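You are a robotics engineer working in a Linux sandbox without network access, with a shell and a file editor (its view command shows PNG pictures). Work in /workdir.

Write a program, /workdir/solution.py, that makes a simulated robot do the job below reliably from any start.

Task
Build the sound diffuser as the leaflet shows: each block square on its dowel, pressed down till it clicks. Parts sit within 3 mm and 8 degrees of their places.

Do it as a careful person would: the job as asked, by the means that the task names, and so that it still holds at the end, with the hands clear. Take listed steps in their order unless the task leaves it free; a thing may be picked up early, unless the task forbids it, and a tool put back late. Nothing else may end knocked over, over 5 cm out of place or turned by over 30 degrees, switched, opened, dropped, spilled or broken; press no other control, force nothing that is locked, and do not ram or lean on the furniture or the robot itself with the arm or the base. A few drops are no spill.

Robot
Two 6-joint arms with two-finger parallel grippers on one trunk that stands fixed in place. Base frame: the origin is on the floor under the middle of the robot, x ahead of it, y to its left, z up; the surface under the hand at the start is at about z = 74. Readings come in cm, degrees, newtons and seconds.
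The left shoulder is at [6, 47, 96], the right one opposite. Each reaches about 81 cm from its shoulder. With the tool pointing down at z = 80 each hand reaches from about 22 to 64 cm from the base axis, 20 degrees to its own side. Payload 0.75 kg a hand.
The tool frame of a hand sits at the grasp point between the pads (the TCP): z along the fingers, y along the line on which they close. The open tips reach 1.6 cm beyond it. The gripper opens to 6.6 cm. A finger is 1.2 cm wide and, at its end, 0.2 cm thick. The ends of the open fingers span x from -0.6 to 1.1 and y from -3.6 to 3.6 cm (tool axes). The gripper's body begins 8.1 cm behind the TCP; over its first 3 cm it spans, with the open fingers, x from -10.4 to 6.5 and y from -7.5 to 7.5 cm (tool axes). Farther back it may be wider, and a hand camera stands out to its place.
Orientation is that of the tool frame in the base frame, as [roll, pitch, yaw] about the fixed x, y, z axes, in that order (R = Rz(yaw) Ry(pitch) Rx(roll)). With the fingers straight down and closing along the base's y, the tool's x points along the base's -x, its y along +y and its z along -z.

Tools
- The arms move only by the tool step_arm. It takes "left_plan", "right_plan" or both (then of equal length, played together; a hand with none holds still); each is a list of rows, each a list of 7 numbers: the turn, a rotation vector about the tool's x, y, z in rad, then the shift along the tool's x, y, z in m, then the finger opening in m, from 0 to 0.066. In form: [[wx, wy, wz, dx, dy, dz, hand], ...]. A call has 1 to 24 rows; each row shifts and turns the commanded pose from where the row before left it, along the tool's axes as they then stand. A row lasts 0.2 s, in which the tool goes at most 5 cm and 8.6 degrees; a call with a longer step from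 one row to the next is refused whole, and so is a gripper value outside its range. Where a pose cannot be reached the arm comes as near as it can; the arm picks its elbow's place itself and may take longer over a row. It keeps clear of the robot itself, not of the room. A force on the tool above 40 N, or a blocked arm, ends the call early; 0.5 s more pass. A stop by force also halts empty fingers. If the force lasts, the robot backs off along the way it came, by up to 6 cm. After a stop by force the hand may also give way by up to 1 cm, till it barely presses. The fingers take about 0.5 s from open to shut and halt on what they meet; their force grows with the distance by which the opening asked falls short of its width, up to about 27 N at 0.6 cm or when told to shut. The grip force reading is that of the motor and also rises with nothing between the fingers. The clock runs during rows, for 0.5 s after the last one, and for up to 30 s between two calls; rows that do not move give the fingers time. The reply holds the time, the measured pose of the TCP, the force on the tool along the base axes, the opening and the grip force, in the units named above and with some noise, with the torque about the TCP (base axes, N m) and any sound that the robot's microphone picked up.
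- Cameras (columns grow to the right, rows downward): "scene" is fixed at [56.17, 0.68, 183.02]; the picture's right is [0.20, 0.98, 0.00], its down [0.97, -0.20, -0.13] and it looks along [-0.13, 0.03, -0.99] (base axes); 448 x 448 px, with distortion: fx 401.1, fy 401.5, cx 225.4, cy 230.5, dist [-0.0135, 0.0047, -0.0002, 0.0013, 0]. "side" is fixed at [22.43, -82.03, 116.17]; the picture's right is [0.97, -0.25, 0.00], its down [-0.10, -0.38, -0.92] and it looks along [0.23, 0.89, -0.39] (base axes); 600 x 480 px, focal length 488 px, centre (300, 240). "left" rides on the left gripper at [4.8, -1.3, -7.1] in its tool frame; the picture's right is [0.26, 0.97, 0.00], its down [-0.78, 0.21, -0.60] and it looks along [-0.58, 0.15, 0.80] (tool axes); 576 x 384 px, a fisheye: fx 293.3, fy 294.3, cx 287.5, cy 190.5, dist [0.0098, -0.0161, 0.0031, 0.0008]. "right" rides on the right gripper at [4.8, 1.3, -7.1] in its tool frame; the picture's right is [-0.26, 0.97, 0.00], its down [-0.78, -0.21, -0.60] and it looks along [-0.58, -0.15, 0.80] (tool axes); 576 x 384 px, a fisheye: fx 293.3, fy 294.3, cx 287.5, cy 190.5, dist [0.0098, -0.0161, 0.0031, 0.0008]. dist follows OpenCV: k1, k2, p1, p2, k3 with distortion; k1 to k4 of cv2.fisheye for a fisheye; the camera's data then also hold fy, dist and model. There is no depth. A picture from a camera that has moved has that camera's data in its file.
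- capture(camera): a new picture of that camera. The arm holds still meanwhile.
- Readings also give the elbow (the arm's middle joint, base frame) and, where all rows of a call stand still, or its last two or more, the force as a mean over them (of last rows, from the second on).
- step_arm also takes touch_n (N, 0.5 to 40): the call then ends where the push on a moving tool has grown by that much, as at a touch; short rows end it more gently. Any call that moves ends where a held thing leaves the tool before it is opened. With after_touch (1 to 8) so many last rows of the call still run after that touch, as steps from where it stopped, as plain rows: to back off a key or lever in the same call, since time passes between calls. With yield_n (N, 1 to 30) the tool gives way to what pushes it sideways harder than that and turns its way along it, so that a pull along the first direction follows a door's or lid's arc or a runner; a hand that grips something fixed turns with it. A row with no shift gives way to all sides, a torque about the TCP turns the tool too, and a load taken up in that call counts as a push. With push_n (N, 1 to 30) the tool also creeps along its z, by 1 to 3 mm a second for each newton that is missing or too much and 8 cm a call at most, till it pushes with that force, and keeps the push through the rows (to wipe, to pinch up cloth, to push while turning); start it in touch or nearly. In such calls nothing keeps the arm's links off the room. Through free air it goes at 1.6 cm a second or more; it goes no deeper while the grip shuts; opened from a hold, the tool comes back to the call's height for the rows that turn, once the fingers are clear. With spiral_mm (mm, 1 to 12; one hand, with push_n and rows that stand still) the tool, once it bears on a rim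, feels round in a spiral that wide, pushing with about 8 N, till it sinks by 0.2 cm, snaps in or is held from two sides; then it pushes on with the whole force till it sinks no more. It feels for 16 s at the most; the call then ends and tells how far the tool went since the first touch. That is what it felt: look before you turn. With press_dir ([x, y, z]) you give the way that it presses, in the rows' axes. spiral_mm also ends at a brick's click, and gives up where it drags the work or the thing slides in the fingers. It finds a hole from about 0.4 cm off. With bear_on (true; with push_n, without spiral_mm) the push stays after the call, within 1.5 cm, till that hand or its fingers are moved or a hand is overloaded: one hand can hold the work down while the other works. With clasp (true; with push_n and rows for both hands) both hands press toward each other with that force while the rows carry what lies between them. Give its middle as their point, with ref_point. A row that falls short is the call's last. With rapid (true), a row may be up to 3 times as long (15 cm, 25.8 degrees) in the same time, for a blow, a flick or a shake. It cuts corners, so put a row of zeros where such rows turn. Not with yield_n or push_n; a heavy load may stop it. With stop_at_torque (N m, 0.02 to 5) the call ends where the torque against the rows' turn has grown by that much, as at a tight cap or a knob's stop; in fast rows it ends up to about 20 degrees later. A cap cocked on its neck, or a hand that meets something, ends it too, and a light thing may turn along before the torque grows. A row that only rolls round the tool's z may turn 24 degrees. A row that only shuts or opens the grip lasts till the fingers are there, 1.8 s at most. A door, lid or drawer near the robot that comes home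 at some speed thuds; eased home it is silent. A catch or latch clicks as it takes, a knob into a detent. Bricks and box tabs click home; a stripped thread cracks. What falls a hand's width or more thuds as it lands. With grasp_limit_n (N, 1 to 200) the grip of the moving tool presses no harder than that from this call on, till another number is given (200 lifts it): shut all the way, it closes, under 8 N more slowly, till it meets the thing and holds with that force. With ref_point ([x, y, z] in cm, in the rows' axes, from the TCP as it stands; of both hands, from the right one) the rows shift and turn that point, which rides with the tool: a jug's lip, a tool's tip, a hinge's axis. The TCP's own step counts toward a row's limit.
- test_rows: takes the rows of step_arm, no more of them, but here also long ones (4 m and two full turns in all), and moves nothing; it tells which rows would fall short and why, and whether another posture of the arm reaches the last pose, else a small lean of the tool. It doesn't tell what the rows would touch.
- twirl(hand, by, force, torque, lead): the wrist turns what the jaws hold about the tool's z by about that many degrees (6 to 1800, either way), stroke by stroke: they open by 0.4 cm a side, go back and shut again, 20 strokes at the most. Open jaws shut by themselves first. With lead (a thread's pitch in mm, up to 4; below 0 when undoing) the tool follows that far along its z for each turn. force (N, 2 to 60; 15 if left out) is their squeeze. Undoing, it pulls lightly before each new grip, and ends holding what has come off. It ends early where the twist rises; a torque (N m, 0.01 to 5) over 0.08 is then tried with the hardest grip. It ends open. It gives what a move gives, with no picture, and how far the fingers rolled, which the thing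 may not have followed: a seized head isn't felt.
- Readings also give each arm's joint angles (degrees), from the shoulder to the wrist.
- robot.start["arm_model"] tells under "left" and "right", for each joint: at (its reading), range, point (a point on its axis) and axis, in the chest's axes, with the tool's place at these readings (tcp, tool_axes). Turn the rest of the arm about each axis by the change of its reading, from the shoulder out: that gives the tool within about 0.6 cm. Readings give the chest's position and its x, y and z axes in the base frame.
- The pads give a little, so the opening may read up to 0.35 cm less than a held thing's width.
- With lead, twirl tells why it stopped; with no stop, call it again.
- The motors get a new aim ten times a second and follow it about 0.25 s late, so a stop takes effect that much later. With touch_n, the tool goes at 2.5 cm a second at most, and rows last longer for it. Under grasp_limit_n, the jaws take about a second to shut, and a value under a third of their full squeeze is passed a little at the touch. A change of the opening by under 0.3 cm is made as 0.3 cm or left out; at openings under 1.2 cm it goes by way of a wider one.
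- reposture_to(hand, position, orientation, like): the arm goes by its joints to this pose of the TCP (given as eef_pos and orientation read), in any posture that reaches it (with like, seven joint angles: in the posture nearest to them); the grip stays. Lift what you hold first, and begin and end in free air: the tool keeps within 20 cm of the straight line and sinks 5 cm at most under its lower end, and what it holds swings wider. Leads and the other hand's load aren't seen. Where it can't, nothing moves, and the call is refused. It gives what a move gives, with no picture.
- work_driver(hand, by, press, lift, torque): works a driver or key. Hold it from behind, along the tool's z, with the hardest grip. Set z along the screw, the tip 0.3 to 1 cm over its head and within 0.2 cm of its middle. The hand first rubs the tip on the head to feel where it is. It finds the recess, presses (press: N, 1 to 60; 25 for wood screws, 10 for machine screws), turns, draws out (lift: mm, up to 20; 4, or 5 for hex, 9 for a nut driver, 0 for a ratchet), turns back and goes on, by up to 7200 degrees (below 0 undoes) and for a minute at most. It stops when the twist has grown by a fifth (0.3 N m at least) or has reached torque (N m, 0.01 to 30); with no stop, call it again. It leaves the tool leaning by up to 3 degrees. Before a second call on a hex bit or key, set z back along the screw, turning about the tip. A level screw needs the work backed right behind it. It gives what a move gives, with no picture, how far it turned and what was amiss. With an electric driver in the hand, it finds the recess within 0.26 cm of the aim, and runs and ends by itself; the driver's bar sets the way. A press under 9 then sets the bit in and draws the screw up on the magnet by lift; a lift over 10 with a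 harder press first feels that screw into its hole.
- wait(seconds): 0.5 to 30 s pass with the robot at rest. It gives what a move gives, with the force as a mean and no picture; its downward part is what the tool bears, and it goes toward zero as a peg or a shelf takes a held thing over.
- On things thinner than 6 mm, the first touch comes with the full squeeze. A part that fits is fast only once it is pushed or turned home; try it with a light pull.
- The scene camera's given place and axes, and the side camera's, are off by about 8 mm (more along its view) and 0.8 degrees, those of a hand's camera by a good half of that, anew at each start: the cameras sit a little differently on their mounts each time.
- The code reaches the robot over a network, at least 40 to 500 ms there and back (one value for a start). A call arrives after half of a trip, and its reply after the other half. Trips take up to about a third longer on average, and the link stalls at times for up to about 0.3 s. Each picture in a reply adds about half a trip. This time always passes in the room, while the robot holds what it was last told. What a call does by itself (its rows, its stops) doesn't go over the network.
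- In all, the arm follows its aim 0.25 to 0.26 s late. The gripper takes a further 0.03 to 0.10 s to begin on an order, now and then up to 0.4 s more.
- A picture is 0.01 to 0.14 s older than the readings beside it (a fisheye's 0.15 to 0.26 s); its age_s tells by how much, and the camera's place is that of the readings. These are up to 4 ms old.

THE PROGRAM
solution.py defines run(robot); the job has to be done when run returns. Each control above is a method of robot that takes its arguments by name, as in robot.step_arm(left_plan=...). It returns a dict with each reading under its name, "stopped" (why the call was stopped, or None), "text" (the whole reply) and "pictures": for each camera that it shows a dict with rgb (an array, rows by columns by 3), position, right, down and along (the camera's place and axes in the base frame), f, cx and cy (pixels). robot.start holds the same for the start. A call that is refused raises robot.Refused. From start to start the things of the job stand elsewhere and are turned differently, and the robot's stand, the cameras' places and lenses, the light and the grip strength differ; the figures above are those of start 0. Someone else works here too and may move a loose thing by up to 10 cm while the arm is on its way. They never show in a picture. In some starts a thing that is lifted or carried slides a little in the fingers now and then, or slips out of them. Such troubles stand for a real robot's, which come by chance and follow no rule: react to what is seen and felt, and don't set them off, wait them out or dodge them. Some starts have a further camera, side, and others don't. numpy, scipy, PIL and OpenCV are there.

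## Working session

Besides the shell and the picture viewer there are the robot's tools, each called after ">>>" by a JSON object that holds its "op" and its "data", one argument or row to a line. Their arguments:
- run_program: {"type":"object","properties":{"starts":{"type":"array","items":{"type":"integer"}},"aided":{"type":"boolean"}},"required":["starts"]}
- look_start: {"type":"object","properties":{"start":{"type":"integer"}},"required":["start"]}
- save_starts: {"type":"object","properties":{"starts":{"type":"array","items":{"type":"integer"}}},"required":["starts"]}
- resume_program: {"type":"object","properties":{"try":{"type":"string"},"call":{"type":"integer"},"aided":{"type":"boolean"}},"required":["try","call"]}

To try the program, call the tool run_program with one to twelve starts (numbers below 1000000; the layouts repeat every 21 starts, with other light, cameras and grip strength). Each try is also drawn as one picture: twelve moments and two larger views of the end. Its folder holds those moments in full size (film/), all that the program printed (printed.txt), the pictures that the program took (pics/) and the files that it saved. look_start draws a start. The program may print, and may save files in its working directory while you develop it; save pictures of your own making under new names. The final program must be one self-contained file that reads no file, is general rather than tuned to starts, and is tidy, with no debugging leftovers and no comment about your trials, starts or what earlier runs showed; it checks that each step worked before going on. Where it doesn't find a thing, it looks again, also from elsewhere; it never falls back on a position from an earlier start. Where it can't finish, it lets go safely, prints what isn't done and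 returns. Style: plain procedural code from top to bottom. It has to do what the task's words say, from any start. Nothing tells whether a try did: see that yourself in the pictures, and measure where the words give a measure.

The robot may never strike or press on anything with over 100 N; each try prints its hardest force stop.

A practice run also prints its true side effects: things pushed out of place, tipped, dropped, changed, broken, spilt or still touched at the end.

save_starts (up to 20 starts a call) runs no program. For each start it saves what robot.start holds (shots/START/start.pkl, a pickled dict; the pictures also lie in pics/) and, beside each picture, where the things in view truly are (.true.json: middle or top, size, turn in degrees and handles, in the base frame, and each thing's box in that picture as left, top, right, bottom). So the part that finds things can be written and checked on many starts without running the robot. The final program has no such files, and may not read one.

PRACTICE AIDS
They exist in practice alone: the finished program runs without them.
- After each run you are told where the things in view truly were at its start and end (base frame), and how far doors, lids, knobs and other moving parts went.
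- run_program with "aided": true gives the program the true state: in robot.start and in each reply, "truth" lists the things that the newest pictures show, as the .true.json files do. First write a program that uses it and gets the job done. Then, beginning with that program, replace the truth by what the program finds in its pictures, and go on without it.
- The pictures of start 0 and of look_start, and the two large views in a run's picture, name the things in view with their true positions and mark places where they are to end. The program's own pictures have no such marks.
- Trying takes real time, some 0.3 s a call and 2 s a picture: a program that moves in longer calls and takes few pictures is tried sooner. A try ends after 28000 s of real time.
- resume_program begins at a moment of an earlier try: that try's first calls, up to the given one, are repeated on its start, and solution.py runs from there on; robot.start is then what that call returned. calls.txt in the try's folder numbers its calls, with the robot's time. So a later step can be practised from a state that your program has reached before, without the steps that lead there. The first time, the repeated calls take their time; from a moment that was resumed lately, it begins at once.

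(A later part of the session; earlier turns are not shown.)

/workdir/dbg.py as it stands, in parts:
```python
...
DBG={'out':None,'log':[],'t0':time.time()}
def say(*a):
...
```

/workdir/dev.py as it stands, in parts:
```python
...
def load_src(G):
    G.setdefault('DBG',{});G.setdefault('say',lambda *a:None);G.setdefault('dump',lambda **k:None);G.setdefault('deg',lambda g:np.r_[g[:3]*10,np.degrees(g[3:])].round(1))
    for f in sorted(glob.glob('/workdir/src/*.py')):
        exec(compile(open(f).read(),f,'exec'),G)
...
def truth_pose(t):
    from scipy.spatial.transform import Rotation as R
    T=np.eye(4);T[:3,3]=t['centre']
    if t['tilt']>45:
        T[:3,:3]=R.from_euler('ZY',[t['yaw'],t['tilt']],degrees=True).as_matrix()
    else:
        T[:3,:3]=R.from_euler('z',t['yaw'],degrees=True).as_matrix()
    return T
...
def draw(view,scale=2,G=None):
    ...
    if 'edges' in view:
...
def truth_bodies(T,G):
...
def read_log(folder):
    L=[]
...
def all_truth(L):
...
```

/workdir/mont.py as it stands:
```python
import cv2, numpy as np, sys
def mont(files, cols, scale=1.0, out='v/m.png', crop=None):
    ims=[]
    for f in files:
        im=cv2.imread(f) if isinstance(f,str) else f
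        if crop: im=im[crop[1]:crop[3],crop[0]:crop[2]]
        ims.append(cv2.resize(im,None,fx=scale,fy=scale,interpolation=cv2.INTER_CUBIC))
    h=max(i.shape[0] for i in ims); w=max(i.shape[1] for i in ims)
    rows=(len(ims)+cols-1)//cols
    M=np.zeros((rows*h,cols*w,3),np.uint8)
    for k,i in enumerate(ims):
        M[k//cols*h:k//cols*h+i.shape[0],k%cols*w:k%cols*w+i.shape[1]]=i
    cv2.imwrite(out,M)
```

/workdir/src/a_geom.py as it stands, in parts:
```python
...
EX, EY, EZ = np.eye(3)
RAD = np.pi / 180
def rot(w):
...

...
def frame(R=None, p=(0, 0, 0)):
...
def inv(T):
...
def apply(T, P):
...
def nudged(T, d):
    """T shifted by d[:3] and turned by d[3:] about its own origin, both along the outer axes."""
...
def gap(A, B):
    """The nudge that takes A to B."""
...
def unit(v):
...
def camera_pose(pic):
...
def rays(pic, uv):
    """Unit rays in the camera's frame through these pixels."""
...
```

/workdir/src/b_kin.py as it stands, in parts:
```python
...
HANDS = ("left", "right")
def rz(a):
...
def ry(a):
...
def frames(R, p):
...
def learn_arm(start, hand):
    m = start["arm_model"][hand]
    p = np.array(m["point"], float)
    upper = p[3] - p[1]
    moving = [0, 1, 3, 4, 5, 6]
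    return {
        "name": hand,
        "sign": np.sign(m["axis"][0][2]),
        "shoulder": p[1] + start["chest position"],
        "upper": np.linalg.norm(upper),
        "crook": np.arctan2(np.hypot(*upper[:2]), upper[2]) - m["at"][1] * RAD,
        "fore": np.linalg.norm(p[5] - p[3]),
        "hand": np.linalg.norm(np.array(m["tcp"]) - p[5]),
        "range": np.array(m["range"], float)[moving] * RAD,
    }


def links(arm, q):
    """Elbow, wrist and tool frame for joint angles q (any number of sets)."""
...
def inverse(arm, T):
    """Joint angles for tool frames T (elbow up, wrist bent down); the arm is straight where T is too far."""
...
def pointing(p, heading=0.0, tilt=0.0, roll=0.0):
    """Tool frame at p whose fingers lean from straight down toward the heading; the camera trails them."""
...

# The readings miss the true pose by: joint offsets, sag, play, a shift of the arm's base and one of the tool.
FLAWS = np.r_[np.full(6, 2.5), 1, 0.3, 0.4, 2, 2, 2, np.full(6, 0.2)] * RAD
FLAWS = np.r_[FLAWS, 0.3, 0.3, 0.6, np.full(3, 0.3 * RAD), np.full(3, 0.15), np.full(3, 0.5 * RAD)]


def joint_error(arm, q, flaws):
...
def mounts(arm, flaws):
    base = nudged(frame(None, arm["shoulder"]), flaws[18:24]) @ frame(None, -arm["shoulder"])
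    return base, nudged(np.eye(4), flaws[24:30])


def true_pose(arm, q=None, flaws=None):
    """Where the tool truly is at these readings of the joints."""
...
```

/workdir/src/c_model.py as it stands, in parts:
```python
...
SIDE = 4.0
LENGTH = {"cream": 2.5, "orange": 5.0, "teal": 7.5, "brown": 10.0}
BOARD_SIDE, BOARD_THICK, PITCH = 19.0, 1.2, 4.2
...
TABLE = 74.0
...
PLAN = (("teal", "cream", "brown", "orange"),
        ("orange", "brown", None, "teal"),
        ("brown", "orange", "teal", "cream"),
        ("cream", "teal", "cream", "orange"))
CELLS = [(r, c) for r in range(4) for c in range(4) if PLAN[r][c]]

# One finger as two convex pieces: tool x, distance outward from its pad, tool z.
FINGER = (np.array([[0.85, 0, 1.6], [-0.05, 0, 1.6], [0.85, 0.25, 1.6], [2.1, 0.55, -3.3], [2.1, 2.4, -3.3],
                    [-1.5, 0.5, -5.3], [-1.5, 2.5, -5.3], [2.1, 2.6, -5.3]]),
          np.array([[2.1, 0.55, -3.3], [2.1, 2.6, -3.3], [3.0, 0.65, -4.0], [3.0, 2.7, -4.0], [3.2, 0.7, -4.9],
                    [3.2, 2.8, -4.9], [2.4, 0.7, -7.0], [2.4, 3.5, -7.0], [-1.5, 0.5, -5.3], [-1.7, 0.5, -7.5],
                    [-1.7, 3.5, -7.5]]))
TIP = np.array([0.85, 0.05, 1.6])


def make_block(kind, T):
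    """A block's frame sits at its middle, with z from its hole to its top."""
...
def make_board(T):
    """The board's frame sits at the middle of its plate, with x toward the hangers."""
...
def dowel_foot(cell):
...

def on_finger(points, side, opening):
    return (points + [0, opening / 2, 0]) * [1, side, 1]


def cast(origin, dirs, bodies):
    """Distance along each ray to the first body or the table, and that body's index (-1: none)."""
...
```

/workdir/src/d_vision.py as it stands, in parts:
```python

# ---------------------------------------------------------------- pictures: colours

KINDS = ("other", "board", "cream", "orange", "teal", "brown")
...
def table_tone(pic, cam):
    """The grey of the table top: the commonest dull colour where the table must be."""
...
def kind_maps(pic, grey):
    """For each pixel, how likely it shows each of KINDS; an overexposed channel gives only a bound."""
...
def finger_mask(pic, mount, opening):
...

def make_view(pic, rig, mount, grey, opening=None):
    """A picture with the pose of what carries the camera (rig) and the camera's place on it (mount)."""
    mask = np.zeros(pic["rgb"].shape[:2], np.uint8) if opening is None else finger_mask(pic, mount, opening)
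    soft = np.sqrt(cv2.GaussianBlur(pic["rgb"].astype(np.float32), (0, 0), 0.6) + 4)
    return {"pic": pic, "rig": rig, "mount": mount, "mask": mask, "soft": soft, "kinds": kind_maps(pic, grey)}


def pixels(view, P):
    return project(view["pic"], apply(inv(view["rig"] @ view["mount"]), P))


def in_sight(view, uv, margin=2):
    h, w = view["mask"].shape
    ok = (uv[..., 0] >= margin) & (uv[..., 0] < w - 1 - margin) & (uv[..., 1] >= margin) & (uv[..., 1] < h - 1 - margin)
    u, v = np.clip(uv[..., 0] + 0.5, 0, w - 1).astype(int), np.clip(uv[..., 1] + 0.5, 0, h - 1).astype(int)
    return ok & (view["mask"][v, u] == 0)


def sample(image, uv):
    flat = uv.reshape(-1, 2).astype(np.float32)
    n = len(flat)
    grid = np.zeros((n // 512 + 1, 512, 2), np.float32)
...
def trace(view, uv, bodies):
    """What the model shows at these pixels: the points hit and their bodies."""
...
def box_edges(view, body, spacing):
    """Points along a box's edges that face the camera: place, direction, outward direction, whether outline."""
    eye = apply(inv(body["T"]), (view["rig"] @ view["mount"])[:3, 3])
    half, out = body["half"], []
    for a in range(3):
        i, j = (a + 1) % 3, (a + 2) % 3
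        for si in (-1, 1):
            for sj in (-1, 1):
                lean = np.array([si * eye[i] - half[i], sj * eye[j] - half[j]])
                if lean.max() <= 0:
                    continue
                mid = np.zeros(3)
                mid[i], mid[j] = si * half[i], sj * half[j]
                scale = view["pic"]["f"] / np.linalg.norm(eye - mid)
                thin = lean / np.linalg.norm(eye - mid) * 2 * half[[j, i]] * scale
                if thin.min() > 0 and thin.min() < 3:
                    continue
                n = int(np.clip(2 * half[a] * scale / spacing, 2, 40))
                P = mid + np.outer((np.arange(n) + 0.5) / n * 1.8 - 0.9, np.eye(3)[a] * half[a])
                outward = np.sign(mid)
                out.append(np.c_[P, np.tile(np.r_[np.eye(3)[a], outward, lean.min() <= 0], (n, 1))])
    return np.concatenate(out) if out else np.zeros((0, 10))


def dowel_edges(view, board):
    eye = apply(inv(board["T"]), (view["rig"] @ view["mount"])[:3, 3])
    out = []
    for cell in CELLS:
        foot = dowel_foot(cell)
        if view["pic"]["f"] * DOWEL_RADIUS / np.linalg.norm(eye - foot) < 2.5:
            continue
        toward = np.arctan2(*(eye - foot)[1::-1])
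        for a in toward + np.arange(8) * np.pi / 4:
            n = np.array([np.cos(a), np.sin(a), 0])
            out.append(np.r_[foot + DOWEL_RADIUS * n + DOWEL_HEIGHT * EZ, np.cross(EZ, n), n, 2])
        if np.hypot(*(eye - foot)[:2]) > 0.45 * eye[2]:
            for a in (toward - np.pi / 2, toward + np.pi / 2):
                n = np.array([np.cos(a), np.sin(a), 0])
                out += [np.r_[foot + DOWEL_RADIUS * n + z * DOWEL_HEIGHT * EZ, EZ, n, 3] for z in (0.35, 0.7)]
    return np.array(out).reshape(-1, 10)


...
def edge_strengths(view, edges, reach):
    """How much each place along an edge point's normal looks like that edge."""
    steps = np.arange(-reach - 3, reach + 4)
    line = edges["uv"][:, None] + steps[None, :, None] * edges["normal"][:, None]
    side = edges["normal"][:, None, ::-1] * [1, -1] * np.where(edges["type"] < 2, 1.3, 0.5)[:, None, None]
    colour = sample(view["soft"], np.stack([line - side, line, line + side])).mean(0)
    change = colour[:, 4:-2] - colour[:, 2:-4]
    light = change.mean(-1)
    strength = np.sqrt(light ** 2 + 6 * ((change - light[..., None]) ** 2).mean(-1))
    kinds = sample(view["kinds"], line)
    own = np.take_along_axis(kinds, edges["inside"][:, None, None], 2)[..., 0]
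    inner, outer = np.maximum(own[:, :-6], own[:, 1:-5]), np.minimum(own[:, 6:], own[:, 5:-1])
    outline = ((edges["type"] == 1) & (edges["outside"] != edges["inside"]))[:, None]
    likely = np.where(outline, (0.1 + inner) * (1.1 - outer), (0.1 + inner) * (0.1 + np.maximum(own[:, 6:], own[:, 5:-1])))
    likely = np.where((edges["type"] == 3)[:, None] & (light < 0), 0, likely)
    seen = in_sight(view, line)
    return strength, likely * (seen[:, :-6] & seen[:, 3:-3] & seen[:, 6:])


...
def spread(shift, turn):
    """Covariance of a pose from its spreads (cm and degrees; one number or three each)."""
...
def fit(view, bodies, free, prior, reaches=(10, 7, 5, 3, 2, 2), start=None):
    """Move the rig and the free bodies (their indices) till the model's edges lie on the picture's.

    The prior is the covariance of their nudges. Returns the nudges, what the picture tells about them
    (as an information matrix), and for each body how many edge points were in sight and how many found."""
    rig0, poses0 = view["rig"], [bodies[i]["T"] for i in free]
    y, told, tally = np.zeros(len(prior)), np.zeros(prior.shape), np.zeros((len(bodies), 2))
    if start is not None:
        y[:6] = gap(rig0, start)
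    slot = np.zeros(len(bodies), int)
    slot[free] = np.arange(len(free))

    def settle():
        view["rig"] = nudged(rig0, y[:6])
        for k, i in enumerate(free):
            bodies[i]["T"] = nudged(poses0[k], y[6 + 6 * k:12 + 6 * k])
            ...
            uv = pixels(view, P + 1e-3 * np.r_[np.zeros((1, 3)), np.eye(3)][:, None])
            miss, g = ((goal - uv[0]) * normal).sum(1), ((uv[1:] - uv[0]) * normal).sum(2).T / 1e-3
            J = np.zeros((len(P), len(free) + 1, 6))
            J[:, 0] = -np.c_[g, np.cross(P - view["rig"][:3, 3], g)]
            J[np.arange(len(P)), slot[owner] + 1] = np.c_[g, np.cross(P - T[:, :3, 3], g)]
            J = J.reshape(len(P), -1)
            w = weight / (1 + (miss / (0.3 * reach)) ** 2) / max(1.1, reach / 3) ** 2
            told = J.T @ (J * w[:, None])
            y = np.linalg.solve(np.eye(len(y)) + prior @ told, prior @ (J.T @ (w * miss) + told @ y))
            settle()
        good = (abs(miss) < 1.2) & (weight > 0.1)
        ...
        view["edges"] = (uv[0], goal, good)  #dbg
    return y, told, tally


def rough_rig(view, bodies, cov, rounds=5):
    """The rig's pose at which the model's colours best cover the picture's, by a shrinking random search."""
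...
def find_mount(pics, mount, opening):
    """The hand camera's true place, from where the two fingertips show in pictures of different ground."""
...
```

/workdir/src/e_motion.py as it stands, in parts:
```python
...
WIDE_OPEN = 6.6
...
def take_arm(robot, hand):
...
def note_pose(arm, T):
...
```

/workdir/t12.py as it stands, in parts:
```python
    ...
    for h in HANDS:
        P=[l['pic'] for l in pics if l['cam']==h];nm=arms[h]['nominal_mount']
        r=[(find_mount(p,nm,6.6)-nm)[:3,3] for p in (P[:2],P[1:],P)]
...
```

View /workdir/v/a.png

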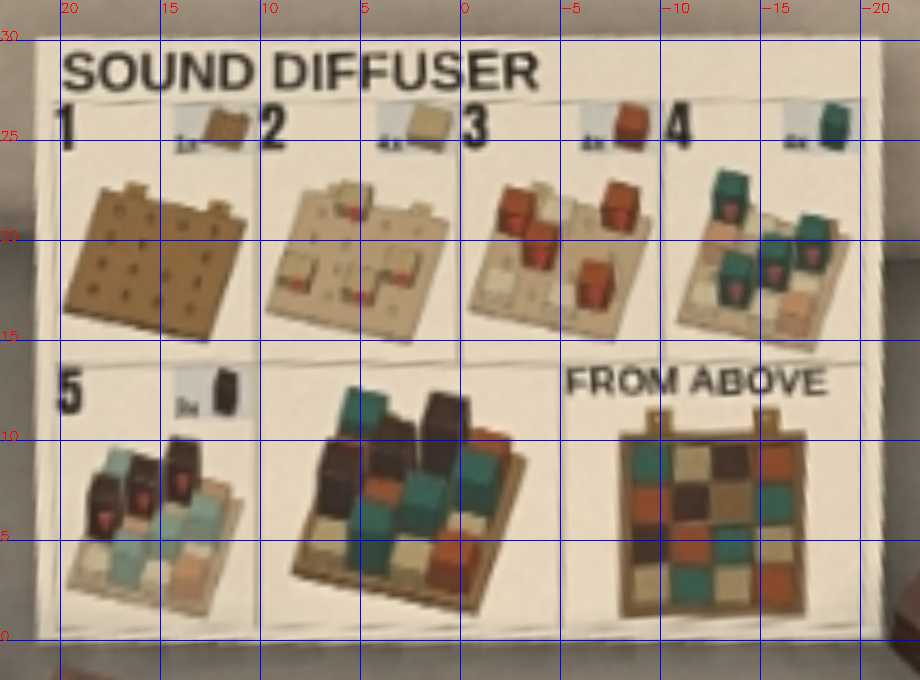

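```bash
cd /workdir
python3 - <<'EOF'
s=open('src/b_kin.py').read()
s=s.replace('''# The readings miss the true pose by: joint offsets, sag, play, a shift of the arm's base and one of the tool.
FLAWS = np.r_[np.full(6, 2.5), 1, 0.3, 0.4, 2, 2, 2, np.full(6, 0.2)] * RAD
FLAWS = np.r_[FLAWS, 0.3, 0.3, 0.6, np.full(3, 0.3 * RAD), np.full(3, 0.15), np.full(3, 0.5 * RAD)]
''','''# The readings miss the true pose by: joint offsets, sag, play, a shift of the arm's base, one of the tool
# and a rest that holds only near one posture. These are their spreads.
FLAWS = np.r_[np.r_[np.full(6, 2.5), 1, 0.3, 0.4, 2, 2, 2, np.full(6, 0.2)] * RAD,
              0.3, 0.3, 0.6, np.full(3, 0.3 * RAD), np.repeat([0.15, 0.5 * RAD, 0.08, 0.25 * RAD], 3)]
''').replace("nudged(np.eye(4), flaws[24:30])","nudged(np.eye(4), flaws[24:30] + flaws[30:])")
open('src/b_kin.py','w').write(s)

s=open('src/c_model.py').read()
s=s.replace('''# One finger as''','''# The leaflet leans on its stand; its seven figures: across, up, half width, half height.
LEAFLET_HALF, LEAFLET_LEAN = np.array([0.1, 21.2, 15.1]), 30 * RAD
FIGURES = ((15.3, 18.8, 3.8, 3.3), (5.2, 18.8, 3.8, 3.3), (-4.9, 18.8, 3.8, 3.3), (-15.1, 18.4, 3.6, 3.3),
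           (15.2, 5.3, 3.6, 3.3), (2.5, 6.7, 4.8, 4.5), (-12.6, 5.8, 4.6, 4.5))

CORNERS = np.array([[x, y, z] for x in (-1, 1) for y in (-1, 1) for z in (-1, 1)])
RIDGES = np.array([(i, i + d) for d in (1, 2, 4) for i in range(8) if not i & d])

# One finger as''')
s=s.replace('''TIP = np.array([0.85, 0.05, 1.6])
''','''TIP, PAD = np.array([0.85, 0.05, 1.6]), np.array([0.35, 0, 0.8])

# Points on the rest of the hand: rail, camera, the bracket opposite it, and wrist.
HAND = np.array([[x, y, z] for x in (-2.6, 2.6) for y in np.linspace(-7.6, 7.6, 7) for z in (-8, -11.2)]
                + [[x, y, z] for x, z in ((3.6, -7.2), (5.6, -6.4), (6.7, -7.8), (6.7, -11), (-5, -8.3), (-7.6, -8.6),
                                          (-10.3, -9.5), (-11.2, -11.8), (-9, -13.5)) for y in (-2.8, 0, 2.8)]
                + [[4.6 * np.cos(a), 4.6 * np.sin(a), z] for a in np.arange(8) * np.pi / 4 for z in (-14, -18, -22)])
''')
s=s.replace('''def on_finger(''','''def seat_pose(board, cell, yaw=0.0):
    """Where a block's frame belongs when the block is home on this cell's dowel."""
    return board["T"] @ frame(rz(yaw), dowel_foot(cell) + EZ * LENGTH[PLAN[cell[0]][cell[1]]] / 2)


def resting(kind, posture):
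    """A block's frame over the origin when it stands, lies or stands on its head."""
    height = SIDE / 2 if posture == "lies" else LENGTH[kind] / 2
    return frame(ry({"stands": 0.0, "lies": np.pi / 2, "inverted": np.pi}[posture]), EZ * (TABLE + height))


def on_leaflet(across, up):
    return frame(ry(LEAFLET_LEAN), EZ * TABLE) @ frame(None, [0, across, up])


def corners(body):
    return apply(body["T"], CORNERS * body["half"])


def outline(body):
    """Points along all edges of a box."""
    ends, share = corners(body)[RIDGES], np.linspace(0, 1, 5)[:, None, None]
    return (ends[:, 0] * share + ends[:, 1] * (1 - share)).reshape(-1, 3)


def hand_points(opening):
    tip, rest = FINGER
    finger = np.r_[tip, rest[2:], tip[[0, 1, 2, 2]] * 0.75 + tip[[3, 5, 4, 6]] * 0.25,
                   tip[[0, 1, 2, 2]] * 0.45 + tip[[3, 5, 4, 6]] * 0.55]
    return np.r_[on_finger(finger, 1, opening), on_finger(finger, -1, opening), HAND]


def on_finger(''')
open('src/c_model.py','w').write(s)

s=open('src/d_vision.py').read()
s=s.replace('''def make_view(pic, rig, mount, grey, opening=None):
    """A picture with the pose of what carries the camera (rig) and the camera's place on it (mount)."""
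    mask = np.zeros(pic["rgb"].shape[:2], np.uint8) if opening is None else finger_mask(pic, mount, opening)
    soft = np.sqrt(cv2.GaussianBlur(pic["rgb"].astype(np.float32), (0, 0), 0.6) + 4)
    return {"pic": pic, "rig": rig, "mount": mount, "mask": mask, "soft": soft, "kinds": kind_maps(pic, grey)}
''','''def make_view(pic, rig, mount, grey, opening=None):
    """A picture with the pose of what carries the camera (rig) and the camera's place on it (mount)."""
    h, w = pic["rgb"].shape[:2]
    step = 2 if opening is None else 3
    mask = np.zeros((h, w), np.uint8) if opening is None else finger_mask(pic, mount, opening)
    soft = np.sqrt(cv2.GaussianBlur(pic["rgb"].astype(np.float32), (0, 0), 0.6) + 4)
    return {"pic": pic, "rig": rig, "mount": mount, "mask": mask, "soft": soft, "kinds": kind_maps(pic, grey),
            "light": np.log(soft[..., 1] ** 2 + 2) - grey[0], "step": step,
            "grid": np.stack(np.meshgrid(np.arange(0.0, w, step), np.arange(0.0, h, step)), -1)}


def eye_of(view):
    return (view["rig"] @ view["mount"])[:3, 3]


def hide(view, P, margin):
    """Mask what the hull of these points covers."""
    hull = cv2.convexHull(np.int32(pixels(view, P).clip(-3000, 3000).round()))
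    cv2.fillConvexPoly(view["mask"], hull, 1)
    cv2.polylines(view["mask"], [hull], True, 1, 2 * margin + 1)
''')
s=s.replace('''eye = apply(inv(body["T"]), (view["rig"] @ view["mount"])[:3, 3])''','''eye = apply(inv(body["T"]), eye_of(view))''')
s=s.replace('''eye = apply(inv(board["T"]), (view["rig"] @ view["mount"])[:3, 3])''','''eye = apply(inv(board["T"]), eye_of(view))''')
s=s.replace('''    The prior is the covariance of their nudges. Returns the nudges, what the picture tells about them
    (as an information matrix), and for each body how many edge points were in sight and how many found."""''','''    The prior is the covariance of their nudges. Returns the picture's pull on the nudges, its information
    matrix, and for each body how many edge points were in sight and how many were found."""''')
s=s.replace('''    y, told, tally = np.zeros(len(prior)), np.zeros(prior.shape), np.zeros((len(bodies), 2))
''','''    y, pull, told, tally = np.zeros(len(prior)), np.zeros(len(prior)), np.zeros(prior.shape), np.zeros((len(bodies), 2))
''')
s=s.replace('''            y = np.linalg.solve(np.eye(len(y)) + prior @ told, prior @ (J.T @ (w * miss) + told @ y))
''','''            pull = np.linalg.solve(np.eye(len(y)) + told @ prior, J.T @ (w * miss) + told @ y)
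            y = prior @ pull
''').replace("    return y, told, tally","    return pull, told, tally")
s=s.replace('''    own = np.take_along_axis(kinds,''','''    kinds[edges["type"] >= 2, :, 1] += kinds[edges["type"] >= 2, :, 2]
    own = np.take_along_axis(kinds,''')
open('src/d_vision.py','w').write(s)
EOF
cat > src/f_find.py <<'EOF'


# ---------------------------------------------------------------- pictures: finding things

def coarse(view, image):
    return image[::view["step"], ::view["step"]]


def index_map(view, bodies):
    """Which body the model shows at each point of the view's grid (-1: none)."""
    return trace(view, view["grid"].reshape(-1, 2), bodies)[1].reshape(view["grid"].shape[:2])


def row_sums(view, gain):
    return np.pad(np.cumsum(gain * (coarse(view, view["mask"]) == 0), 1), ((1, 1), (1, 0))).astype(np.float32)


def covered(view, sums, T, half):
    """The sum of a gain (given by its row sums) inside a box's outline, for many poses T of the box."""
    P = (CORNERS * half) @ T[:, :3, :3].transpose(0, 2, 1) + T[:, None, :3, 3]
    uv = (pixels(view, P) / view["step"] + [0.5, 1]).astype(np.float32)
    top, bottom = uv[..., 1].min(1), uv[..., 1].max(1)
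    v = top[:, None] + (bottom - top)[:, None] * np.linspace(1 / 24, 23 / 24, 12, dtype=np.float32)
    first, way = uv[:, None, RIDGES[:, 0]], uv[:, None, RIDGES[:, 1]] - uv[:, None, RIDGES[:, 0]]
    share = (v[..., None] - first[..., 1]) / (way[..., 1] + 1e-6)
    u, on = first[..., 0] + share * way[..., 0], abs(share - 0.5) <= 0.5
    left, right = np.where(on, u, 1e4).min(-1), np.where(on, u, -1e4).max(-1)
    inside = sample(sums, np.stack([right, v], -1)) - sample(sums, np.stack([left, v], -1))
    return inside.mean(1) * (bottom - top)


def on_table(tries):
    return frames(rz(tries[..., 2]), tries * [1, 1, 0])


def best_cover(parts, tries, size, poses=on_table):
    """The pose at which boxes (view, row sums, offset, half size) cover most gain, by a shrinking search."""
    rng = np.random.default_rng(0)
    for k in range(7):
        T = poses(tries)
        value = sum(covered(view, sums, T @ offset, half) for view, sums, offset, half in parts)
        elite = tries[np.argsort(-value)[:14 - 2 * k]]
        tries = np.r_[elite, (elite + rng.normal(size=(24,) + elite.shape) * size * 0.62 ** k).reshape(-1, len(size))]
    return T[value.argmax()], value.max()


def find_leaflet(views):
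    """The leaflet, by the pattern of its coloured figures on white paper."""
    parts = []
    for view in views:
        coloured = 1 - coarse(view, view["kinds"])[..., 0]
        paper = np.clip(coarse(view, view["light"]) / 0.2, -1, 1) * (1 - coloured)
        figures, sheet = row_sums(view, 2 * coloured - 0.4 - 0.5 * paper), row_sums(view, 0.3 * paper - coloured)
        parts += [(view, figures, on_leaflet(u, v), np.array([0, w, h])) for u, v, w, h in FIGURES]
        parts.append((view, sheet, on_leaflet(0, LEAFLET_HALF[2]), LEAFLET_HALF))
    tries = np.stack(np.meshgrid(np.arange(52, 75, 2.5), np.arange(-20, 31, 2.5), [-0.15, 0, 0.15]), -1).reshape(-1, 3)
    foot = best_cover(parts, tries, np.array([1.3, 1.3, 0.07]))[0]
    return {"kind": "leaflet", "foot": foot, "T": foot @ on_leaflet(0, LEAFLET_HALF[2]), "half": LEAFLET_HALF}


def own_colour(view, kind):
    kinds = coarse(view, view["kinds"])
    return kinds[..., KINDS.index(kind)] + (0.8 * kinds[..., 2] if kind == "board" else 0)


def colour_tally(view, bodies, shown):
    """For each body, how many grid points where it should show have its colour, and how many the background's."""
    tally, kinds = np.zeros((len(bodies), 2)), coarse(view, view["kinds"])
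    inner = (cv2.erode(shown.astype(np.int16), np.ones((2, 2))) == shown) & (coarse(view, view["mask"]) == 0)
    for i, body in enumerate(bodies):
        if body["kind"] in KINDS:
            here = inner & (shown == i)
            own = own_colour(view, body["kind"])[here] > 0.25
            tally[i] = own.sum(), (~own & (kinds[here][:, :2].sum(1) > 0.5)).sum()
    return tally


def polish(view, bodies, group):
    """Fit new bodies, as one rigid group, to the picture's edges; how well they then agree with it (0 to 1)."""
    model, mine = bodies + group, list(range(len(bodies), len(bodies) + len(group)))
    lever = np.concatenate([np.zeros((6, 6))] + [carried(group[0], body) for body in group])
    edges = fit(dict(view), model, mine, lever @ on_level(0.5, 6) @ lever.T, (5, 3, 2, 2))[2][mine].sum(0)
    own, wrong = colour_tally(view, model, index_map(view, model))[mine].sum(0)
    whole = covered(view, row_sums(dict(view, mask=0 * view["mask"]), np.ones(view["grid"].shape[:2])),
                    group[0]["T"][None], group[0]["half"])[0]
    uv = pixels(view, corners(group[0]))
    whole = max(whole, cv2.contourArea(cv2.convexHull(np.float32(uv / view["step"]))))
    if own < 0.35 * whole or wrong > 0.12 * own or edges[0] < 6:
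        return 0.0
    return edges[1] / edges[0]


def carried(leader, body):
    """How a nudge of the leader nudges a body that is fast on it."""
    M = np.eye(6)
    M[:3, 3:] = np.cross(np.eye(3), body["T"][:3, 3] - leader["T"][:3, 3]).T
    return M


def on_level(shift, turn):
    return spread([shift, shift, 0], [0, 0, turn])


def stray_patches(view, bodies, kind):
    """Patches of this kind's colour over the table that no body explains (as points), and the gain for new bodies."""
    shown = index_map(view, bodies)
    taken = np.array([body["kind"] in (kind, "leaflet") for body in bodies] + [False])[shown]
    taken = cv2.dilate(np.uint8(taken), np.ones((3, 3))) > 0
    kinds, own = coarse(view, view["kinds"]), own_colour(view, kind)
    against = kinds[..., 0] + kinds[..., 1] * (kind != "board")
    gain = np.where(taken, -0.1 - against * (shown < 0), own - against - 0.1 * (1 - own))
    eye, d = eye_of(view), rays(view["pic"], view["grid"]) @ (view["rig"] @ view["mount"])[:3, :3].T
    far = (TABLE + 2 - eye[2]) / np.minimum(d[..., 2], -1e-3)
    P = eye + d * far[..., None]
    stray = (own > 0.5) & ~taken & (coarse(view, view["mask"]) == 0) & (abs(P[..., 0] - 52) < 31) & (abs(P[..., 1]) < 66)
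    count, label = cv2.connectedComponents(cv2.morphologyEx(np.uint8(stray), cv2.MORPH_OPEN, np.ones((2, 2))))
    area = np.bincount(label.ravel(), ((far * view["step"] / view["pic"]["f"]) ** 2).ravel(), count)
    least = 90 if kind == "board" else 6
    return [d[label == k] for k in np.argsort(-area) if k and area[k] > least and (label == k).sum() > 12], gain


def seeds(view, patch, height, count=500):
    """Random places (x, y, yaw) at this height along a patch's rays."""
    rng, eye = np.random.default_rng(0), eye_of(view)
    d = patch[rng.integers(len(patch), size=count)]
    return np.c_[(eye + d * (height - eye[2]) / d[:, 2:])[:, :2], rng.uniform(-np.pi, np.pi, count)]


def find_block(view, bodies, kind):
    """A block of this kind that the bodies don't explain yet, or None."""
    patches, gain = stray_patches(view, bodies, kind)
    sums = row_sums(view, gain)
    for patch in patches[:5]:
        found = []
        for posture in ("stands", "lies"):
            block = make_block(kind, resting(kind, posture))
            T, value = best_cover([(view, sums, block["T"], block["half"])], seeds(view, patch, block["T"][2, 3]),
                                  np.array([0.6, 0.6, 0.2]))
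            block["T"] = T @ block["T"]
            found.append((max(value, 0), block))
        rated = [(polish(view, bodies, [block]), value, block) for value, block in found
                 if value > 0.8 * max(found[0][0], found[1][0])]
        say('        try', kind, [(round(a, 2), round(b), c['T'][:3, 3]) for a, b, c in rated])  #dbg
        rated = [entry for entry in rated if entry[0] > 0.6]
        if rated:
            return max(rated, key=lambda entry: (entry[0] + 0.5) * entry[1])[2]["T"]
    return None


def find_board(view, bodies, group):
    """The board's pose, or None; the group is the board and the blocks on it, as they stood last."""
    offsets = [resting("cream", "stands") @ frame(None, EZ * (BOARD_THICK - LENGTH["cream"]) / 2)]
    offsets += [offsets[0] @ inv(group[0]["T"]) @ body["T"] for body in group[1:]]
    strays = {body["kind"]: stray_patches(view, bodies, body["kind"]) for body in group}
    patches = [patch for kind in strays for patch in strays[kind][0]]
    if not patches:
        return None
    parts = [(view, row_sums(view, strays[body["kind"]][1]), offset, body["half"]) for body, offset in zip(group, offsets)]
    T = best_cover(parts, seeds(view, np.concatenate(patches), TABLE + 2, 1500), np.array([1.5, 1.5, 0.15]))[0]
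    moved = [dict(body, T=T @ offset) for body, offset in zip(group, offsets)]
    return moved[0]["T"] if polish(view, bodies, moved) > 0.55 else None


def unevenness(view, bodies, T, half):
    """How much the brightness varies over a square patch, and how many pixels deep it shows; None if hidden."""
    g = np.linspace(-half, half, 18)
    P = apply(T, np.stack(np.meshgrid(g, g, [0]), -1).reshape(-1, 3))
    uv, eye = pixels(view, P), eye_of(view)
    way = eye - T[:3, 3]
    depth = 2 * half * view["pic"]["f"] * (way @ T[:3, 2]) / (way @ way)
    if depth < 3 or not in_sight(view, uv).all():
        return None
    if (cast(eye, unit(P[::7] - eye), bodies)[0] < np.linalg.norm(P[::7] - eye, axis=1) - 0.3).any():
        return None
    light = np.log(sample(view["soft"] ** 2, uv).sum(-1)).reshape(6, 3, 6, 3).mean((1, 3)).ravel()
    plane = np.c_[np.ones(36), np.indices((6, 6)).reshape(2, -1).T]
    return (light - plane @ np.linalg.lstsq(plane, light, rcond=None)[0]).std(), depth


def end_face(block, end):
    return block["T"] @ frame(ry((1 - end) * np.pi / 2), EZ * end * block["half"][2])


def hole_evidence(view, bodies, block):
    """Above zero if the ends look as the block's frame says: the top smooth, the other end drilled."""
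    evidence = 0.0
    for end in (-1, 1):
        seen = unevenness(view, bodies, end_face(block, end), 1.25)
        if seen:
            evidence -= end * np.clip(np.log(seen[0] / 0.075) / 0.35, -1, 1) * np.clip((seen[1] - 6) / 8, 0, 1)
    return evidence


def dowel_evidence(view, bodies, board):
    """For each quarter turn of the board's frame, above zero if the plan's bare cell then looks bare."""
    bare = [(r, c) for r in range(4) for c in range(4) if not PLAN[r][c]][0]
    evidence = np.zeros(4)
    for k in range(4):
        seen = unevenness(view, bodies, board["T"] @ frame(rz(k * np.pi / 2)) @ frame(None, dowel_foot(bare) + 0.5 * EZ), 0.9)
        if seen:
            evidence[k] = np.clip(np.log(0.028 / seen[0]) / 0.5, -1, 1) * np.clip((seen[1] - 3) / 8, 0, 1)
    return evidence
EOF
cat > src/g_map.py <<'EOF'


# ---------------------------------------------------------------- the map: a Kalman filter over cameras, arms and things

GRID_STEP = 0.25
GRID = np.stack(np.meshgrid(np.arange(10, 92, GRID_STEP), np.arange(-76, 76, GRID_STEP), indexing="ij"), -1)


def make_world(robot):
    """A thing's state is "lost", "loose", "held" or "seated"; a lost one keeps the place where it was last."""
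    arms = [take_arm(robot, hand) for hand in HANDS]
    things = [make_board(None)] + [make_block(PLAN[r][c], None) for r, c in CELLS]
    scene = {"name": "scene", "T": camera_pose(robot.start["pictures"]["scene"])}
    parts = [spread(0.9, 0.9)] + [np.diag(FLAWS ** 2)] * 2 + [np.zeros((6, 6))] * len(things)
    parts[0][:3, :3] += 6 * np.outer(scene["T"][:3, 2], scene["T"][:3, 2])
    first = 0
    for owner, part in zip([scene] + arms + things, parts):
        owner["slot"] = slice(first, first + len(part))
        first += len(part)
    for thing in things:
        thing.update(state="lost", hole=0.0, cell=None, bare=np.zeros(4))
    return {"robot": robot, "arms": arms, "scene": scene, "board": things[0], "things": things, "leaflet": None,
            "cov": block_diag(*parts), "ground": np.zeros(GRID.shape[:2], bool), "rng": np.random.default_rng(0)}


def known(world):
    return [thing for thing in world["things"] if thing["state"] in ("loose", "seated")]


def on_board(world):
    return [world["board"]] + [thing for thing in world["things"] if thing["cell"]]


def put(world, thing, T, cov):
    """Enter a thing at a new place, about which nothing else tells."""
    thing["T"], thing["state"] = T, "seated" if thing["cell"] else "loose"
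    world["cov"][thing["slot"]] = world["cov"][:, thing["slot"]] = 0
    world["cov"][thing["slot"], thing["slot"]] = cov


def stir(world, group, cov):
    """Allow for these things having moved as one."""
    lever = np.zeros((len(world["cov"]), 6))
    for thing in group:
        lever[thing["slot"]] = carried(group[0], thing)
    world["cov"] += lever @ cov @ lever.T


def put_on_board(world, block, cell, T):
    board, cov = world["board"], world["cov"]
    block["cell"] = cell
    put(world, block, T, 0)
    cov[block["slot"]] = carried(board, block) @ cov[board["slot"]]
    cov[:, block["slot"]] = cov[:, board["slot"]] @ carried(board, block).T
    cov[block["slot"], block["slot"]] += on_level(0.05, 2)


def age_arm(world, arm):
    """Forget the part of the arm's error that held only near its earlier posture."""
    keep, rest = np.exp(-arm["way"] / (25 * RAD) - 0.03), slice(arm["slot"].stop - 6, arm["slot"].stop)
    world["cov"][rest] *= keep
    world["cov"][:, rest] *= keep
    world["cov"][rest, rest] += (1 - keep ** 2) * np.diag(FLAWS[30:] ** 2)
    world["cov"][arm["slot"], arm["slot"]] += np.diag(FLAWS ** 2) * 1e-4 * min(arm["way"], 1)
    arm["flaws"], arm["way"] = np.r_[arm["flaws"][:30], keep * arm["flaws"][30:]], 0.0


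def arm_hulls(arm, q):
    """Groups of points whose hulls cover the arm."""
    elbow, wrist, T = links(arm, q + joint_error(arm, q, arm["flaws"]))
    return [np.r_[a + 4.5 * CORNERS, b + 4.5 * CORNERS] for a, b in ((arm["shoulder"], elbow), (elbow, wrist))] \
        + [apply(T, hand_points(WIDE_OPEN))]


def open_view(world, source, pic):
    """The view of a picture as the map expects it, and how its rig's pose depends on the filter's state."""
    if source["name"] == "scene":
        source["grey"] = table_tone(pic, source["T"])
        view = make_view(pic, source["T"], np.eye(4), source["grey"])
        for arm in world["arms"]:
            for hull in arm_hulls(arm, arm["q"]):
                hide(view, hull, 7)
        return view, np.eye(6)
    note_pose(source, camera_pose(pic) @ inv(source["nominal_mount"]))
    age_arm(world, source)
    rig = true_pose(source)
    source["grey"] = table_tone(pic, rig @ source["mount"])
    slope = [gap(rig, true_pose(source, None, source["flaws"] + d)) / 1e-5 for d in 1e-5 * np.eye(len(FLAWS))]
    return make_view(pic, rig, source["mount"], source["grey"], source["width"]), np.array(slope).T


def scenery(world):
    return [world["leaflet"]] if world["leaflet"] else []


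def match(world, source, view, slope, start):
    """Fit the known things and the rig to a view without changing the map."""
    things = known(world)
    A = np.zeros((6 + 6 * len(things), len(world["cov"])))
    A[:6, source["slot"]] = slope
    for k, thing in enumerate(things):
        A[6 + 6 * k:12 + 6 * k, thing["slot"]] = np.eye(6)
    prior = A @ world["cov"] @ A.T + block_diag(spread(0.01, 0.03), *[spread(0.015, 0.1)] * len(things))
    view, model = dict(view), [dict(thing) for thing in things] + scenery(world)
    if not things:
        return {"view": view, "model": model, "wrong": [], "right": [], "shown": index_map(view, model)}
    if start is None and np.trace(prior[:3, :3]) + 600 * np.trace(prior[3:6, 3:6]) > 0.4 and source["name"] != "scene":
        start = rough_rig(view, model, 1.5 * prior[:6, :6])
    reaches = (4, 3, 2, 2) if source["name"] == "scene" else (12, 8, 5, 3, 2, 2)
    pull, told, edges = fit(view, model, list(range(len(things))), prior, reaches, start)
    shown = index_map(view, model)
    own, other = colour_tally(view, model, shown).T
    wrong = (other > 0.25 * own + 6) | (edges[:, 1] < 0.4 * edges[:, 0] - 3)
    right = ~wrong & (own > 12) & (edges[:, 1] > 0.5 * edges[:, 0] + 1)
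    view['tally'] = (things, edges, own, other)  #dbg
    return {"view": view, "model": model, "shown": shown, "A": A, "prior": prior, "pull": pull, "told": told,
            "wrong": [t for t, w in zip(things, wrong) if w], "right": [t for t, r in zip(things, right) if r]}


def commit(world, result):
    gain, told = world["cov"] @ result["A"].T, result["told"]
    change = gain @ result["pull"]
    cov = world["cov"] - gain @ np.linalg.solve(np.eye(len(told)) + told @ result["prior"], told) @ gain.T
    world["cov"] = (cov + cov.T) / 2
    for arm in world["arms"]:
        arm["flaws"] = arm["flaws"] + change[arm["slot"]]
    for thing in [world["scene"]] + world["things"]:
        if thing["T"] is not None:
            thing["T"] = nudged(thing["T"], change[thing["slot"]])


def find_lost(world, view, model):
    """Enter those lost things that the view shows; tells whether there were any."""
    model, board, any_found = list(model), world["board"], False
    if board["state"] == "lost":
        group = on_board(world)
        T = find_board(view, model, group)
        if T is not None:
            offsets = [np.eye(4)] + [inv(board["T"]) @ block["T"] for block in group[1:]]
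            board["bare"] = board["bare"] * (len(group) > 1)
            for thing, offset in zip(group, offsets):
                put(world, thing, T @ offset, on_level(0.05, 2))
            stir(world, group, on_level(2.5, 6))
            model, any_found = model + [dict(thing) for thing in group], True
    for kind in LENGTH:
        while True:
            lost = [t for t in world["things"] if t["kind"] == kind and t["state"] == "lost" and not t["cell"]]
            T = find_block(view, model, kind) if lost else None
            if T is None:
                break
            block = min(lost, key=lambda t: 30 if t["T"] is None else np.linalg.norm(t["T"][:3, 3] - T[:3, 3]))
            block["hole"], any_found = 0.0, True
            put(world, block, T, on_level(2.5, 10))
            model.append(dict(block))
    return any_found


def read_details(world, source, result):
    """Gather what a fitted view tells about holes, the board's bare cell and free ground."""
    view, model, board = result["view"], result["model"], world["board"]
    for thing, fitted in zip(known(world), model):
        if not any(thing is t for t in result["right"]) or thing["cell"]:
            continue
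        if thing is board:
            board["bare"] = board["bare"] + dowel_evidence(view, model, fitted) * (len(on_board(world)) == 1)
            turns = int(board["bare"].argmax())
            board["T"], board["bare"] = board["T"] @ frame(rz(turns * np.pi / 2)), np.roll(board["bare"], -turns)
        elif source["name"] != "scene":
            thing["hole"] = min(thing["hole"] + hole_evidence(view, model, fitted), 2.5)
            if thing["hole"] < 0:
                thing["T"], thing["hole"] = thing["T"] @ frame(ry(np.pi)), -thing["hole"]
    uv = pixels(view, np.dstack([GRID, np.full(GRID.shape[:2], TABLE)])[::2, ::2])
    plain = np.float32((view["kinds"][..., 0] > 0.5) & (abs(view["light"] + 0.12) < 0.45))
    near = np.linalg.norm(GRID[::2, ::2] - eye_of(view)[:2], axis=-1) < 1.6 * (eye_of(view)[2] - TABLE)
    world["ground"] |= (in_sight(view, uv) & near & (sample(plain, uv) > 0.9)).repeat(2, 0).repeat(2, 1)


def fit_held(world, arm, view):
    """Find how the held block sits in the fingers, and mask it; tells whether it is there."""
    block, rig = arm["held"], view["rig"]
    hold = block["hold"]
    across = hold[:3, np.abs(hold[1, :3]).argmax()]
    hold = frame(rot(np.cross(across * np.sign(across[1]), EY)) @ hold[:3, :3], hold[:3, 3] * [1, 0, 1])
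    axes = block_diag(rig[:3, :3], rig[:3, :3])
    prior = block_diag(np.zeros((6, 6)), axes @ spread([0.25, 0.04, 0.25], [0.6, 3, 0.6]) @ axes.T)
    for attempt in range(2):
        model = [dict(thing) for thing in known(world)] + [dict(block, T=rig @ hold)]
        edges = fit(view, model, [len(model) - 1], prior, (14, 10, 7, 4, 3, 2, 2))[2][-1]
        own, other = colour_tally(view, model[-1:], index_map(view, model[-1:]))[0]
        good = edges[1] > 0.55 * edges[0] and other < 0.1 * own
        view['held'] = (edges, own, other, view.get('edges'))  #dbg
        if good or attempt:
            break
        sums = row_sums(view, 2 * own_colour(view, block["kind"]) - 1)
        tries = world["rng"].normal(size=(800, 3)) * [0.8, 0.8, 0.3]
        pivot = rig @ frame(None, PAD)
        T = best_cover([(view, sums, frame(None, -PAD) @ hold, block["half"])], tries, np.array([0.3, 0.3, 0.1]),
                       lambda t: pivot @ frames(ry(t[:, 2]), t[:, [0, 2, 1]] * [1, 0, 1]))[0]
        hold = inv(rig) @ T @ frame(None, -PAD) @ hold
    if good:
        block["hold"] = inv(rig) @ model[-1]["T"]
    hide(view, outline(dict(block, T=rig @ block["hold"])), 4)
    return good


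def digest(world, source, pic):
    """Correct the map by a picture; things that are not where it has them are sought anew."""
    view, slope = open_view(world, source, pic)
    if world["leaflet"] is None:
        world["leaflet"] = find_leaflet([view])
    if source.get("held"):
        source["held"]["seen"] = fit_held(world, source, view)
    for thing in known(world):
        stir(world, on_board(world) if thing is world["board"] else [thing], on_level(0.015, 0.08))
    result = match(world, source, view, slope, None)
    if len([t for t in result["wrong"] if not t["cell"]]) > max(2, len(result["right"])) and source["name"] != "scene":
        say('      RIG DOUBT', len(result['wrong']), len(result['right']))  #dbg
        world["cov"][source["slot"], source["slot"]] += 0.3 * np.diag(FLAWS ** 2)
        result = match(world, source, view, slope, None)
    group = on_board(world)
    wrong, right = (sum(any(t is g for g in group) for t in result[verdict]) for verdict in ("wrong", "right"))
    gone = [t for t in result["wrong"] if not any(t is g for g in group)] + (group if wrong > right else [])
    if result['wrong']: say('      WRONG', [(t['kind'], t['cell'], t['T'][:3, 3], e, o, x) for t, e, o, x in zip(*result['view']['tally']) if any(t is w for w in result['wrong'])])  #dbg
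    for thing in gone:
        thing["state"] = "lost"
    if gone:
        result = match(world, source, view, slope, None)
    if find_lost(world, result["view"], result["model"]):
        result = match(world, source, view, slope, result["view"]["rig"])
    if "pull" in result:
        commit(world, result)
    read_details(world, source, result)
    report(world, source, result)  #dbg
    return result


def look(world, source):
    reply = world["robot"].capture(camera=source["name"])
    DBG['truth'] = reply.get('truth')  #dbg
    return digest(world, source, reply["pictures"][source["name"]])
EOF
sed -i 's/^from scipy.spatial.transform import Rotation/from scipy.linalg import block_diag\nfrom scipy.spatial.transform import Rotation/' src/a_geom.py
sed -i "s/G.setdefault('dump'/G.setdefault('report',lambda *a:None);G.setdefault('dump'/" dev.py
cat > t16.py <<'EOF'
from dev import *
import sys,time
load_src(globals())
if '-v' in sys.argv: say=print
def overlay(world,view,scale=1.5):
    im=draw(view,scale)
    for b in known(world)+scenery(world):
        c=corners(b)[RIDGES];s=np.linspace(0,1,6)[None,:,None]
        for l in pixels(view,c[:,:1]*s+c[:,1:]*(1-s)): cv2.polylines(im,[np.int32(((l+.5)*scale-.5).clip(-9999,9999)*16)],False,(255,255,255),1,cv2.LINE_AA,4)
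    return im
def compare(world,B):
    out=[]
    for b in B:
        c=[t for t in known(world) if t['kind']==b['kind']]
        if not c: out.append(None);continue
        t=min(c,key=lambda t:np.linalg.norm(t['T'][:3,3]-b['T'][:3,3]));d=t['T'][:3,3]-b['T'][:3,3]
        if np.linalg.norm(d)>3.5: out.append(None);continue
        ax=0 if b['kind']=='board' else 2
        out.append((d,np.degrees(np.arccos(np.clip(t['T'][:3,ax]@b['T'][:3,ax],-1,1))),t['hole']))
    return out
if __name__=='__main__':
  ims=[];gr=[]
  for f in sorted(glob.glob('runs/011_*')):
    if any(a.isdigit() for a in sys.argv) and f[-2:] not in sys.argv: continue
    L=read_log(f);start=L[0]['start'];B=truth_bodies(all_truth(L),globals())
    class R: pass
    R.start=start;world=make_world(R);pics=[l for l in L if l['what']=='pic'];arms={a['name']:a for a in world['arms']}
    for h,a in arms.items():
        a['mount']=find_mount([l['pic'] for l in pics if l['cam']==h],a['nominal_mount'],6.6);a['q']=inverse(a,pointing([25,50*np.sign(a['shoulder'][1]),105]))
    views=[];t0=time.time();msg=''
    for k,l in enumerate(pics+pics[:1]):
        if k==5: continue
        if l['cam']=='scene':
            src=world['scene']
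            for a in arms.values(): a['q']=inverse(a,pointing([25,50*np.sign(a['shoulder'][1]),105]))
        else: src=arms[l['cam']];note_pose(src,camera_pose(l['pic'])@inv(src['nominal_mount']));src['sense']=l['sense']
        r=digest(world,src,l['pic']);views.append(r['view']);msg+=' %d/%d/%d'%(len(known(world)),len(r['right']),len(r['wrong']))
        if k==0: ims.append(overlay(world,r['view'],1.2));l0=world['leaflet']['foot']
    t1=time.time();world['leaflet']=find_leaflet(views[1:]);c=compare(world,B)
    print(f[-2:],msg,'t %.1f %.1f'%(t1-t0,time.time()-t1),'leaf',l0[:2,3],world['leaflet']['foot'][:2,3],'bare',world['board']['bare'])
    ok=[x for x in c if x];d=np.array([x[0] for x in ok])
    print('   missing',len(c)-len(ok),'bias',d.mean(0),'sd',d.std(0),'ang',np.array([x[1] for x in ok]).round().astype(int),'hole',np.array([x[2] for x in ok]).round(1))
    gr.append(cv2.cvtColor(np.uint8(world['ground'][::-1,::-1])*255,cv2.COLOR_GRAY2BGR))
  mont(ims,3,1,'v/m.png');mont(gr,3,.8,'v/a.png')
EOF
python3 t16.py
```

```text
21  16/16/0 15/12/0 15/6/0 15/10/0 15/8/0 15/14/0 16/8/0 16/12/0 16/8/0 16/16/0 t 7.5 0.4 leaf [68.26  2.3 ] [67.28  1.86] bare [ 4.72 -4.73 -4.67 -4.65]
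   missing 0 bias [ 0.78 -0.19  0.  ] sd [0.14 0.21 0.  ] ang [0 0 0 0 0 1 0 1 0 0 1 0 0 1 0 0] hole [0.  2.5 2.5 1.7 2.5 1.2 2.1 0.2 1.4 1.4 1.4 2.3 1.9 1.3 0.5 0.5]
24  16/16/0 16/12/0 16/12/0 16/12/0 16/9/0 16/14/0 16/9/0 16/10/0 16/7/0 16/16/0 t 6.5 0.5 leaf [65.98 -3.69] [66.82 -3.75] bare [ 4.66 -5.72 -4.67 -5.29]
   missing 0 bias [ 0.75 -0.52  0.  ] sd [0.29 0.28 0.  ] ang [  0   0   0   0   0   0   1   0 179   0   1   1   1   1   1   1] hole [0.  2.  2.5 1.1 1.5 0.  0.6 1.2 0.  1.2 1.5 0.1 0.4 0.4 0.4 0.4]
25  16/16/0 16/13/0 16/8/0 16/12/0 16/8/0 16/9/0 16/10/0 16/10/0 16/6/0 16/16/0 t 6.6 0.5 leaf [67.57  6.18] [66.89  6.54] bare [ 5.61 -4.69 -3.74 -4.66]
   missing 0 bias [ 0.63 -0.27  0.  ] sd [0.19 0.19 0.01] ang [1 0 0 0 0 0 1 0 1 0 1 0 0 0 0 1] hole [0.  2.5 2.5 1.8 2.5 0.  0.  0.  0.  2.5 0.5 0.  0.  1.3 1.  1.2]
26  2/2/0 11/10/0 13/9/0 16/13/0 16/8/0 16/13/0 16/9/0 16/12/0 16/9/0 16/4/0 t 6.9 0.5 leaf [64.19 -1.8 ] [66.21 -3.53] bare [ 2.69 -4.63 -3.68 -2.75]
   missing 0 bias [ 0.54 -0.15  0.  ] sd [0.09 0.13 0.  ] ang [0 0 0 0 0 1 0 0 1 0 0 0 1 1 0 0] hole [0.  2.5 1.  0.  2.5 0.  0.6 0.  2.3 2.3 1.3 1.2 1.5 0.9 2.3 0. ]
29  15/15/0 15/12/0 15/8/0 16/11/0 16/9/0 16/11/0 16/9/0 16/8/0 16/6/0 16/15/0 t 7.1 0.5 leaf [64.94  8.64] [65.66  7.77] bare [ 7.53 -4.37 -3.59 -4.49]
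   missing 0 bias [-0.46  0.45  0.  ] sd [0.14 0.18 0.  ] ang [  0   0   0   0   0   1   0   0   1 180 180   0   0   0   0   0] hole [0.  1.  1.9 2.  1.  1.9 2.  0.6 0.1 0.  0.  0.6 1.  0.  0.9 0.3]
31  15/15/0 16/11/0 15/7/0 15/11/0 13/5/0 13/11/0 14/10/0 13/7/0 13/5/0 15/15/0 t 9.6 0.5 leaf [66.99 13.59] [66.37 12.78] bare [ 3.89 -4.17 -4.83 -3.8 ]
   missing 1 bias [0.31 0.28 0.05] sd [0.11 0.26 0.19] ang [  0  90   0   0 180   0   0   0 180   0   0   7   0   0   0] hole [0.  0.  2.5 1.  0.  0.  2.3 1.1 0.  2.2 2.3 0.6 0.  0.4 0.6]
34  16/16/0 16/15/0 16/9/0 16/11/0 16/6/0 15/14/0 15/7/0 16/13/0 16/9/0 16/15/0 t 7.2 0.5 leaf [61.36 -8.4 ] [62.54 -7.93] bare [ 4.42 -5.87 -3.77 -2.65]
   missing 0 bias [-0.59 -0.51 -0.  ] sd [0.24 0.19 0.  ] ang [  0   0   0   0   0   0 180   1   1   1   1   1   0   1   1   9] hole [0.  2.1 1.  1.7 1.  2.3 0.  2.5 1.3 0.8 0.  0.7 1.1 1.6 1.2 2.3]
36  16/16/0 16/11/0 16/7/0 16/9/0 16/8/0 16/11/0 16/7/0 16/8/0 16/6/0 16/14/0 t 6.9 0.4 leaf [63.68  6.65] [64.84  6.84] bare [ 5.66 -3.69 -4.75 -3.72]
   missing 0 bias [-0.22 -0.12  0.05] sd [0.16 0.21 0.18] ang [ 1  0  0  0 90  0  0  0  0  0 21  0  1  0  0  1] hole [0.  1.6 2.5 2.  0.  1.  0.2 0.4 1.  1.4 0.6 0.2 1.  1.7 1.4 2.5]
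41  16/16/0 16/12/0 16/8/0 16/11/0 16/8/0 16/15/0 16/7/0 16/11/0 16/7/0 16/16/0 t 6.5 0.5 leaf [65.12 -3.64] [65.48 -3.78] bare [ 3.8  -5.75 -3.76 -3.83]
   missing 0 bias [-0.22 -0.11  0.  ] sd [0.13 0.22 0.  ] ang [  0   0   0   0   0   0   0   1   0   0   0 180   1   0   0   0] hole [0.  1.  1.6 0.  1.3 1.6 1.5 2.  1.  2.  0.2 0.  0.8 1.4 2.2 0. ]
```

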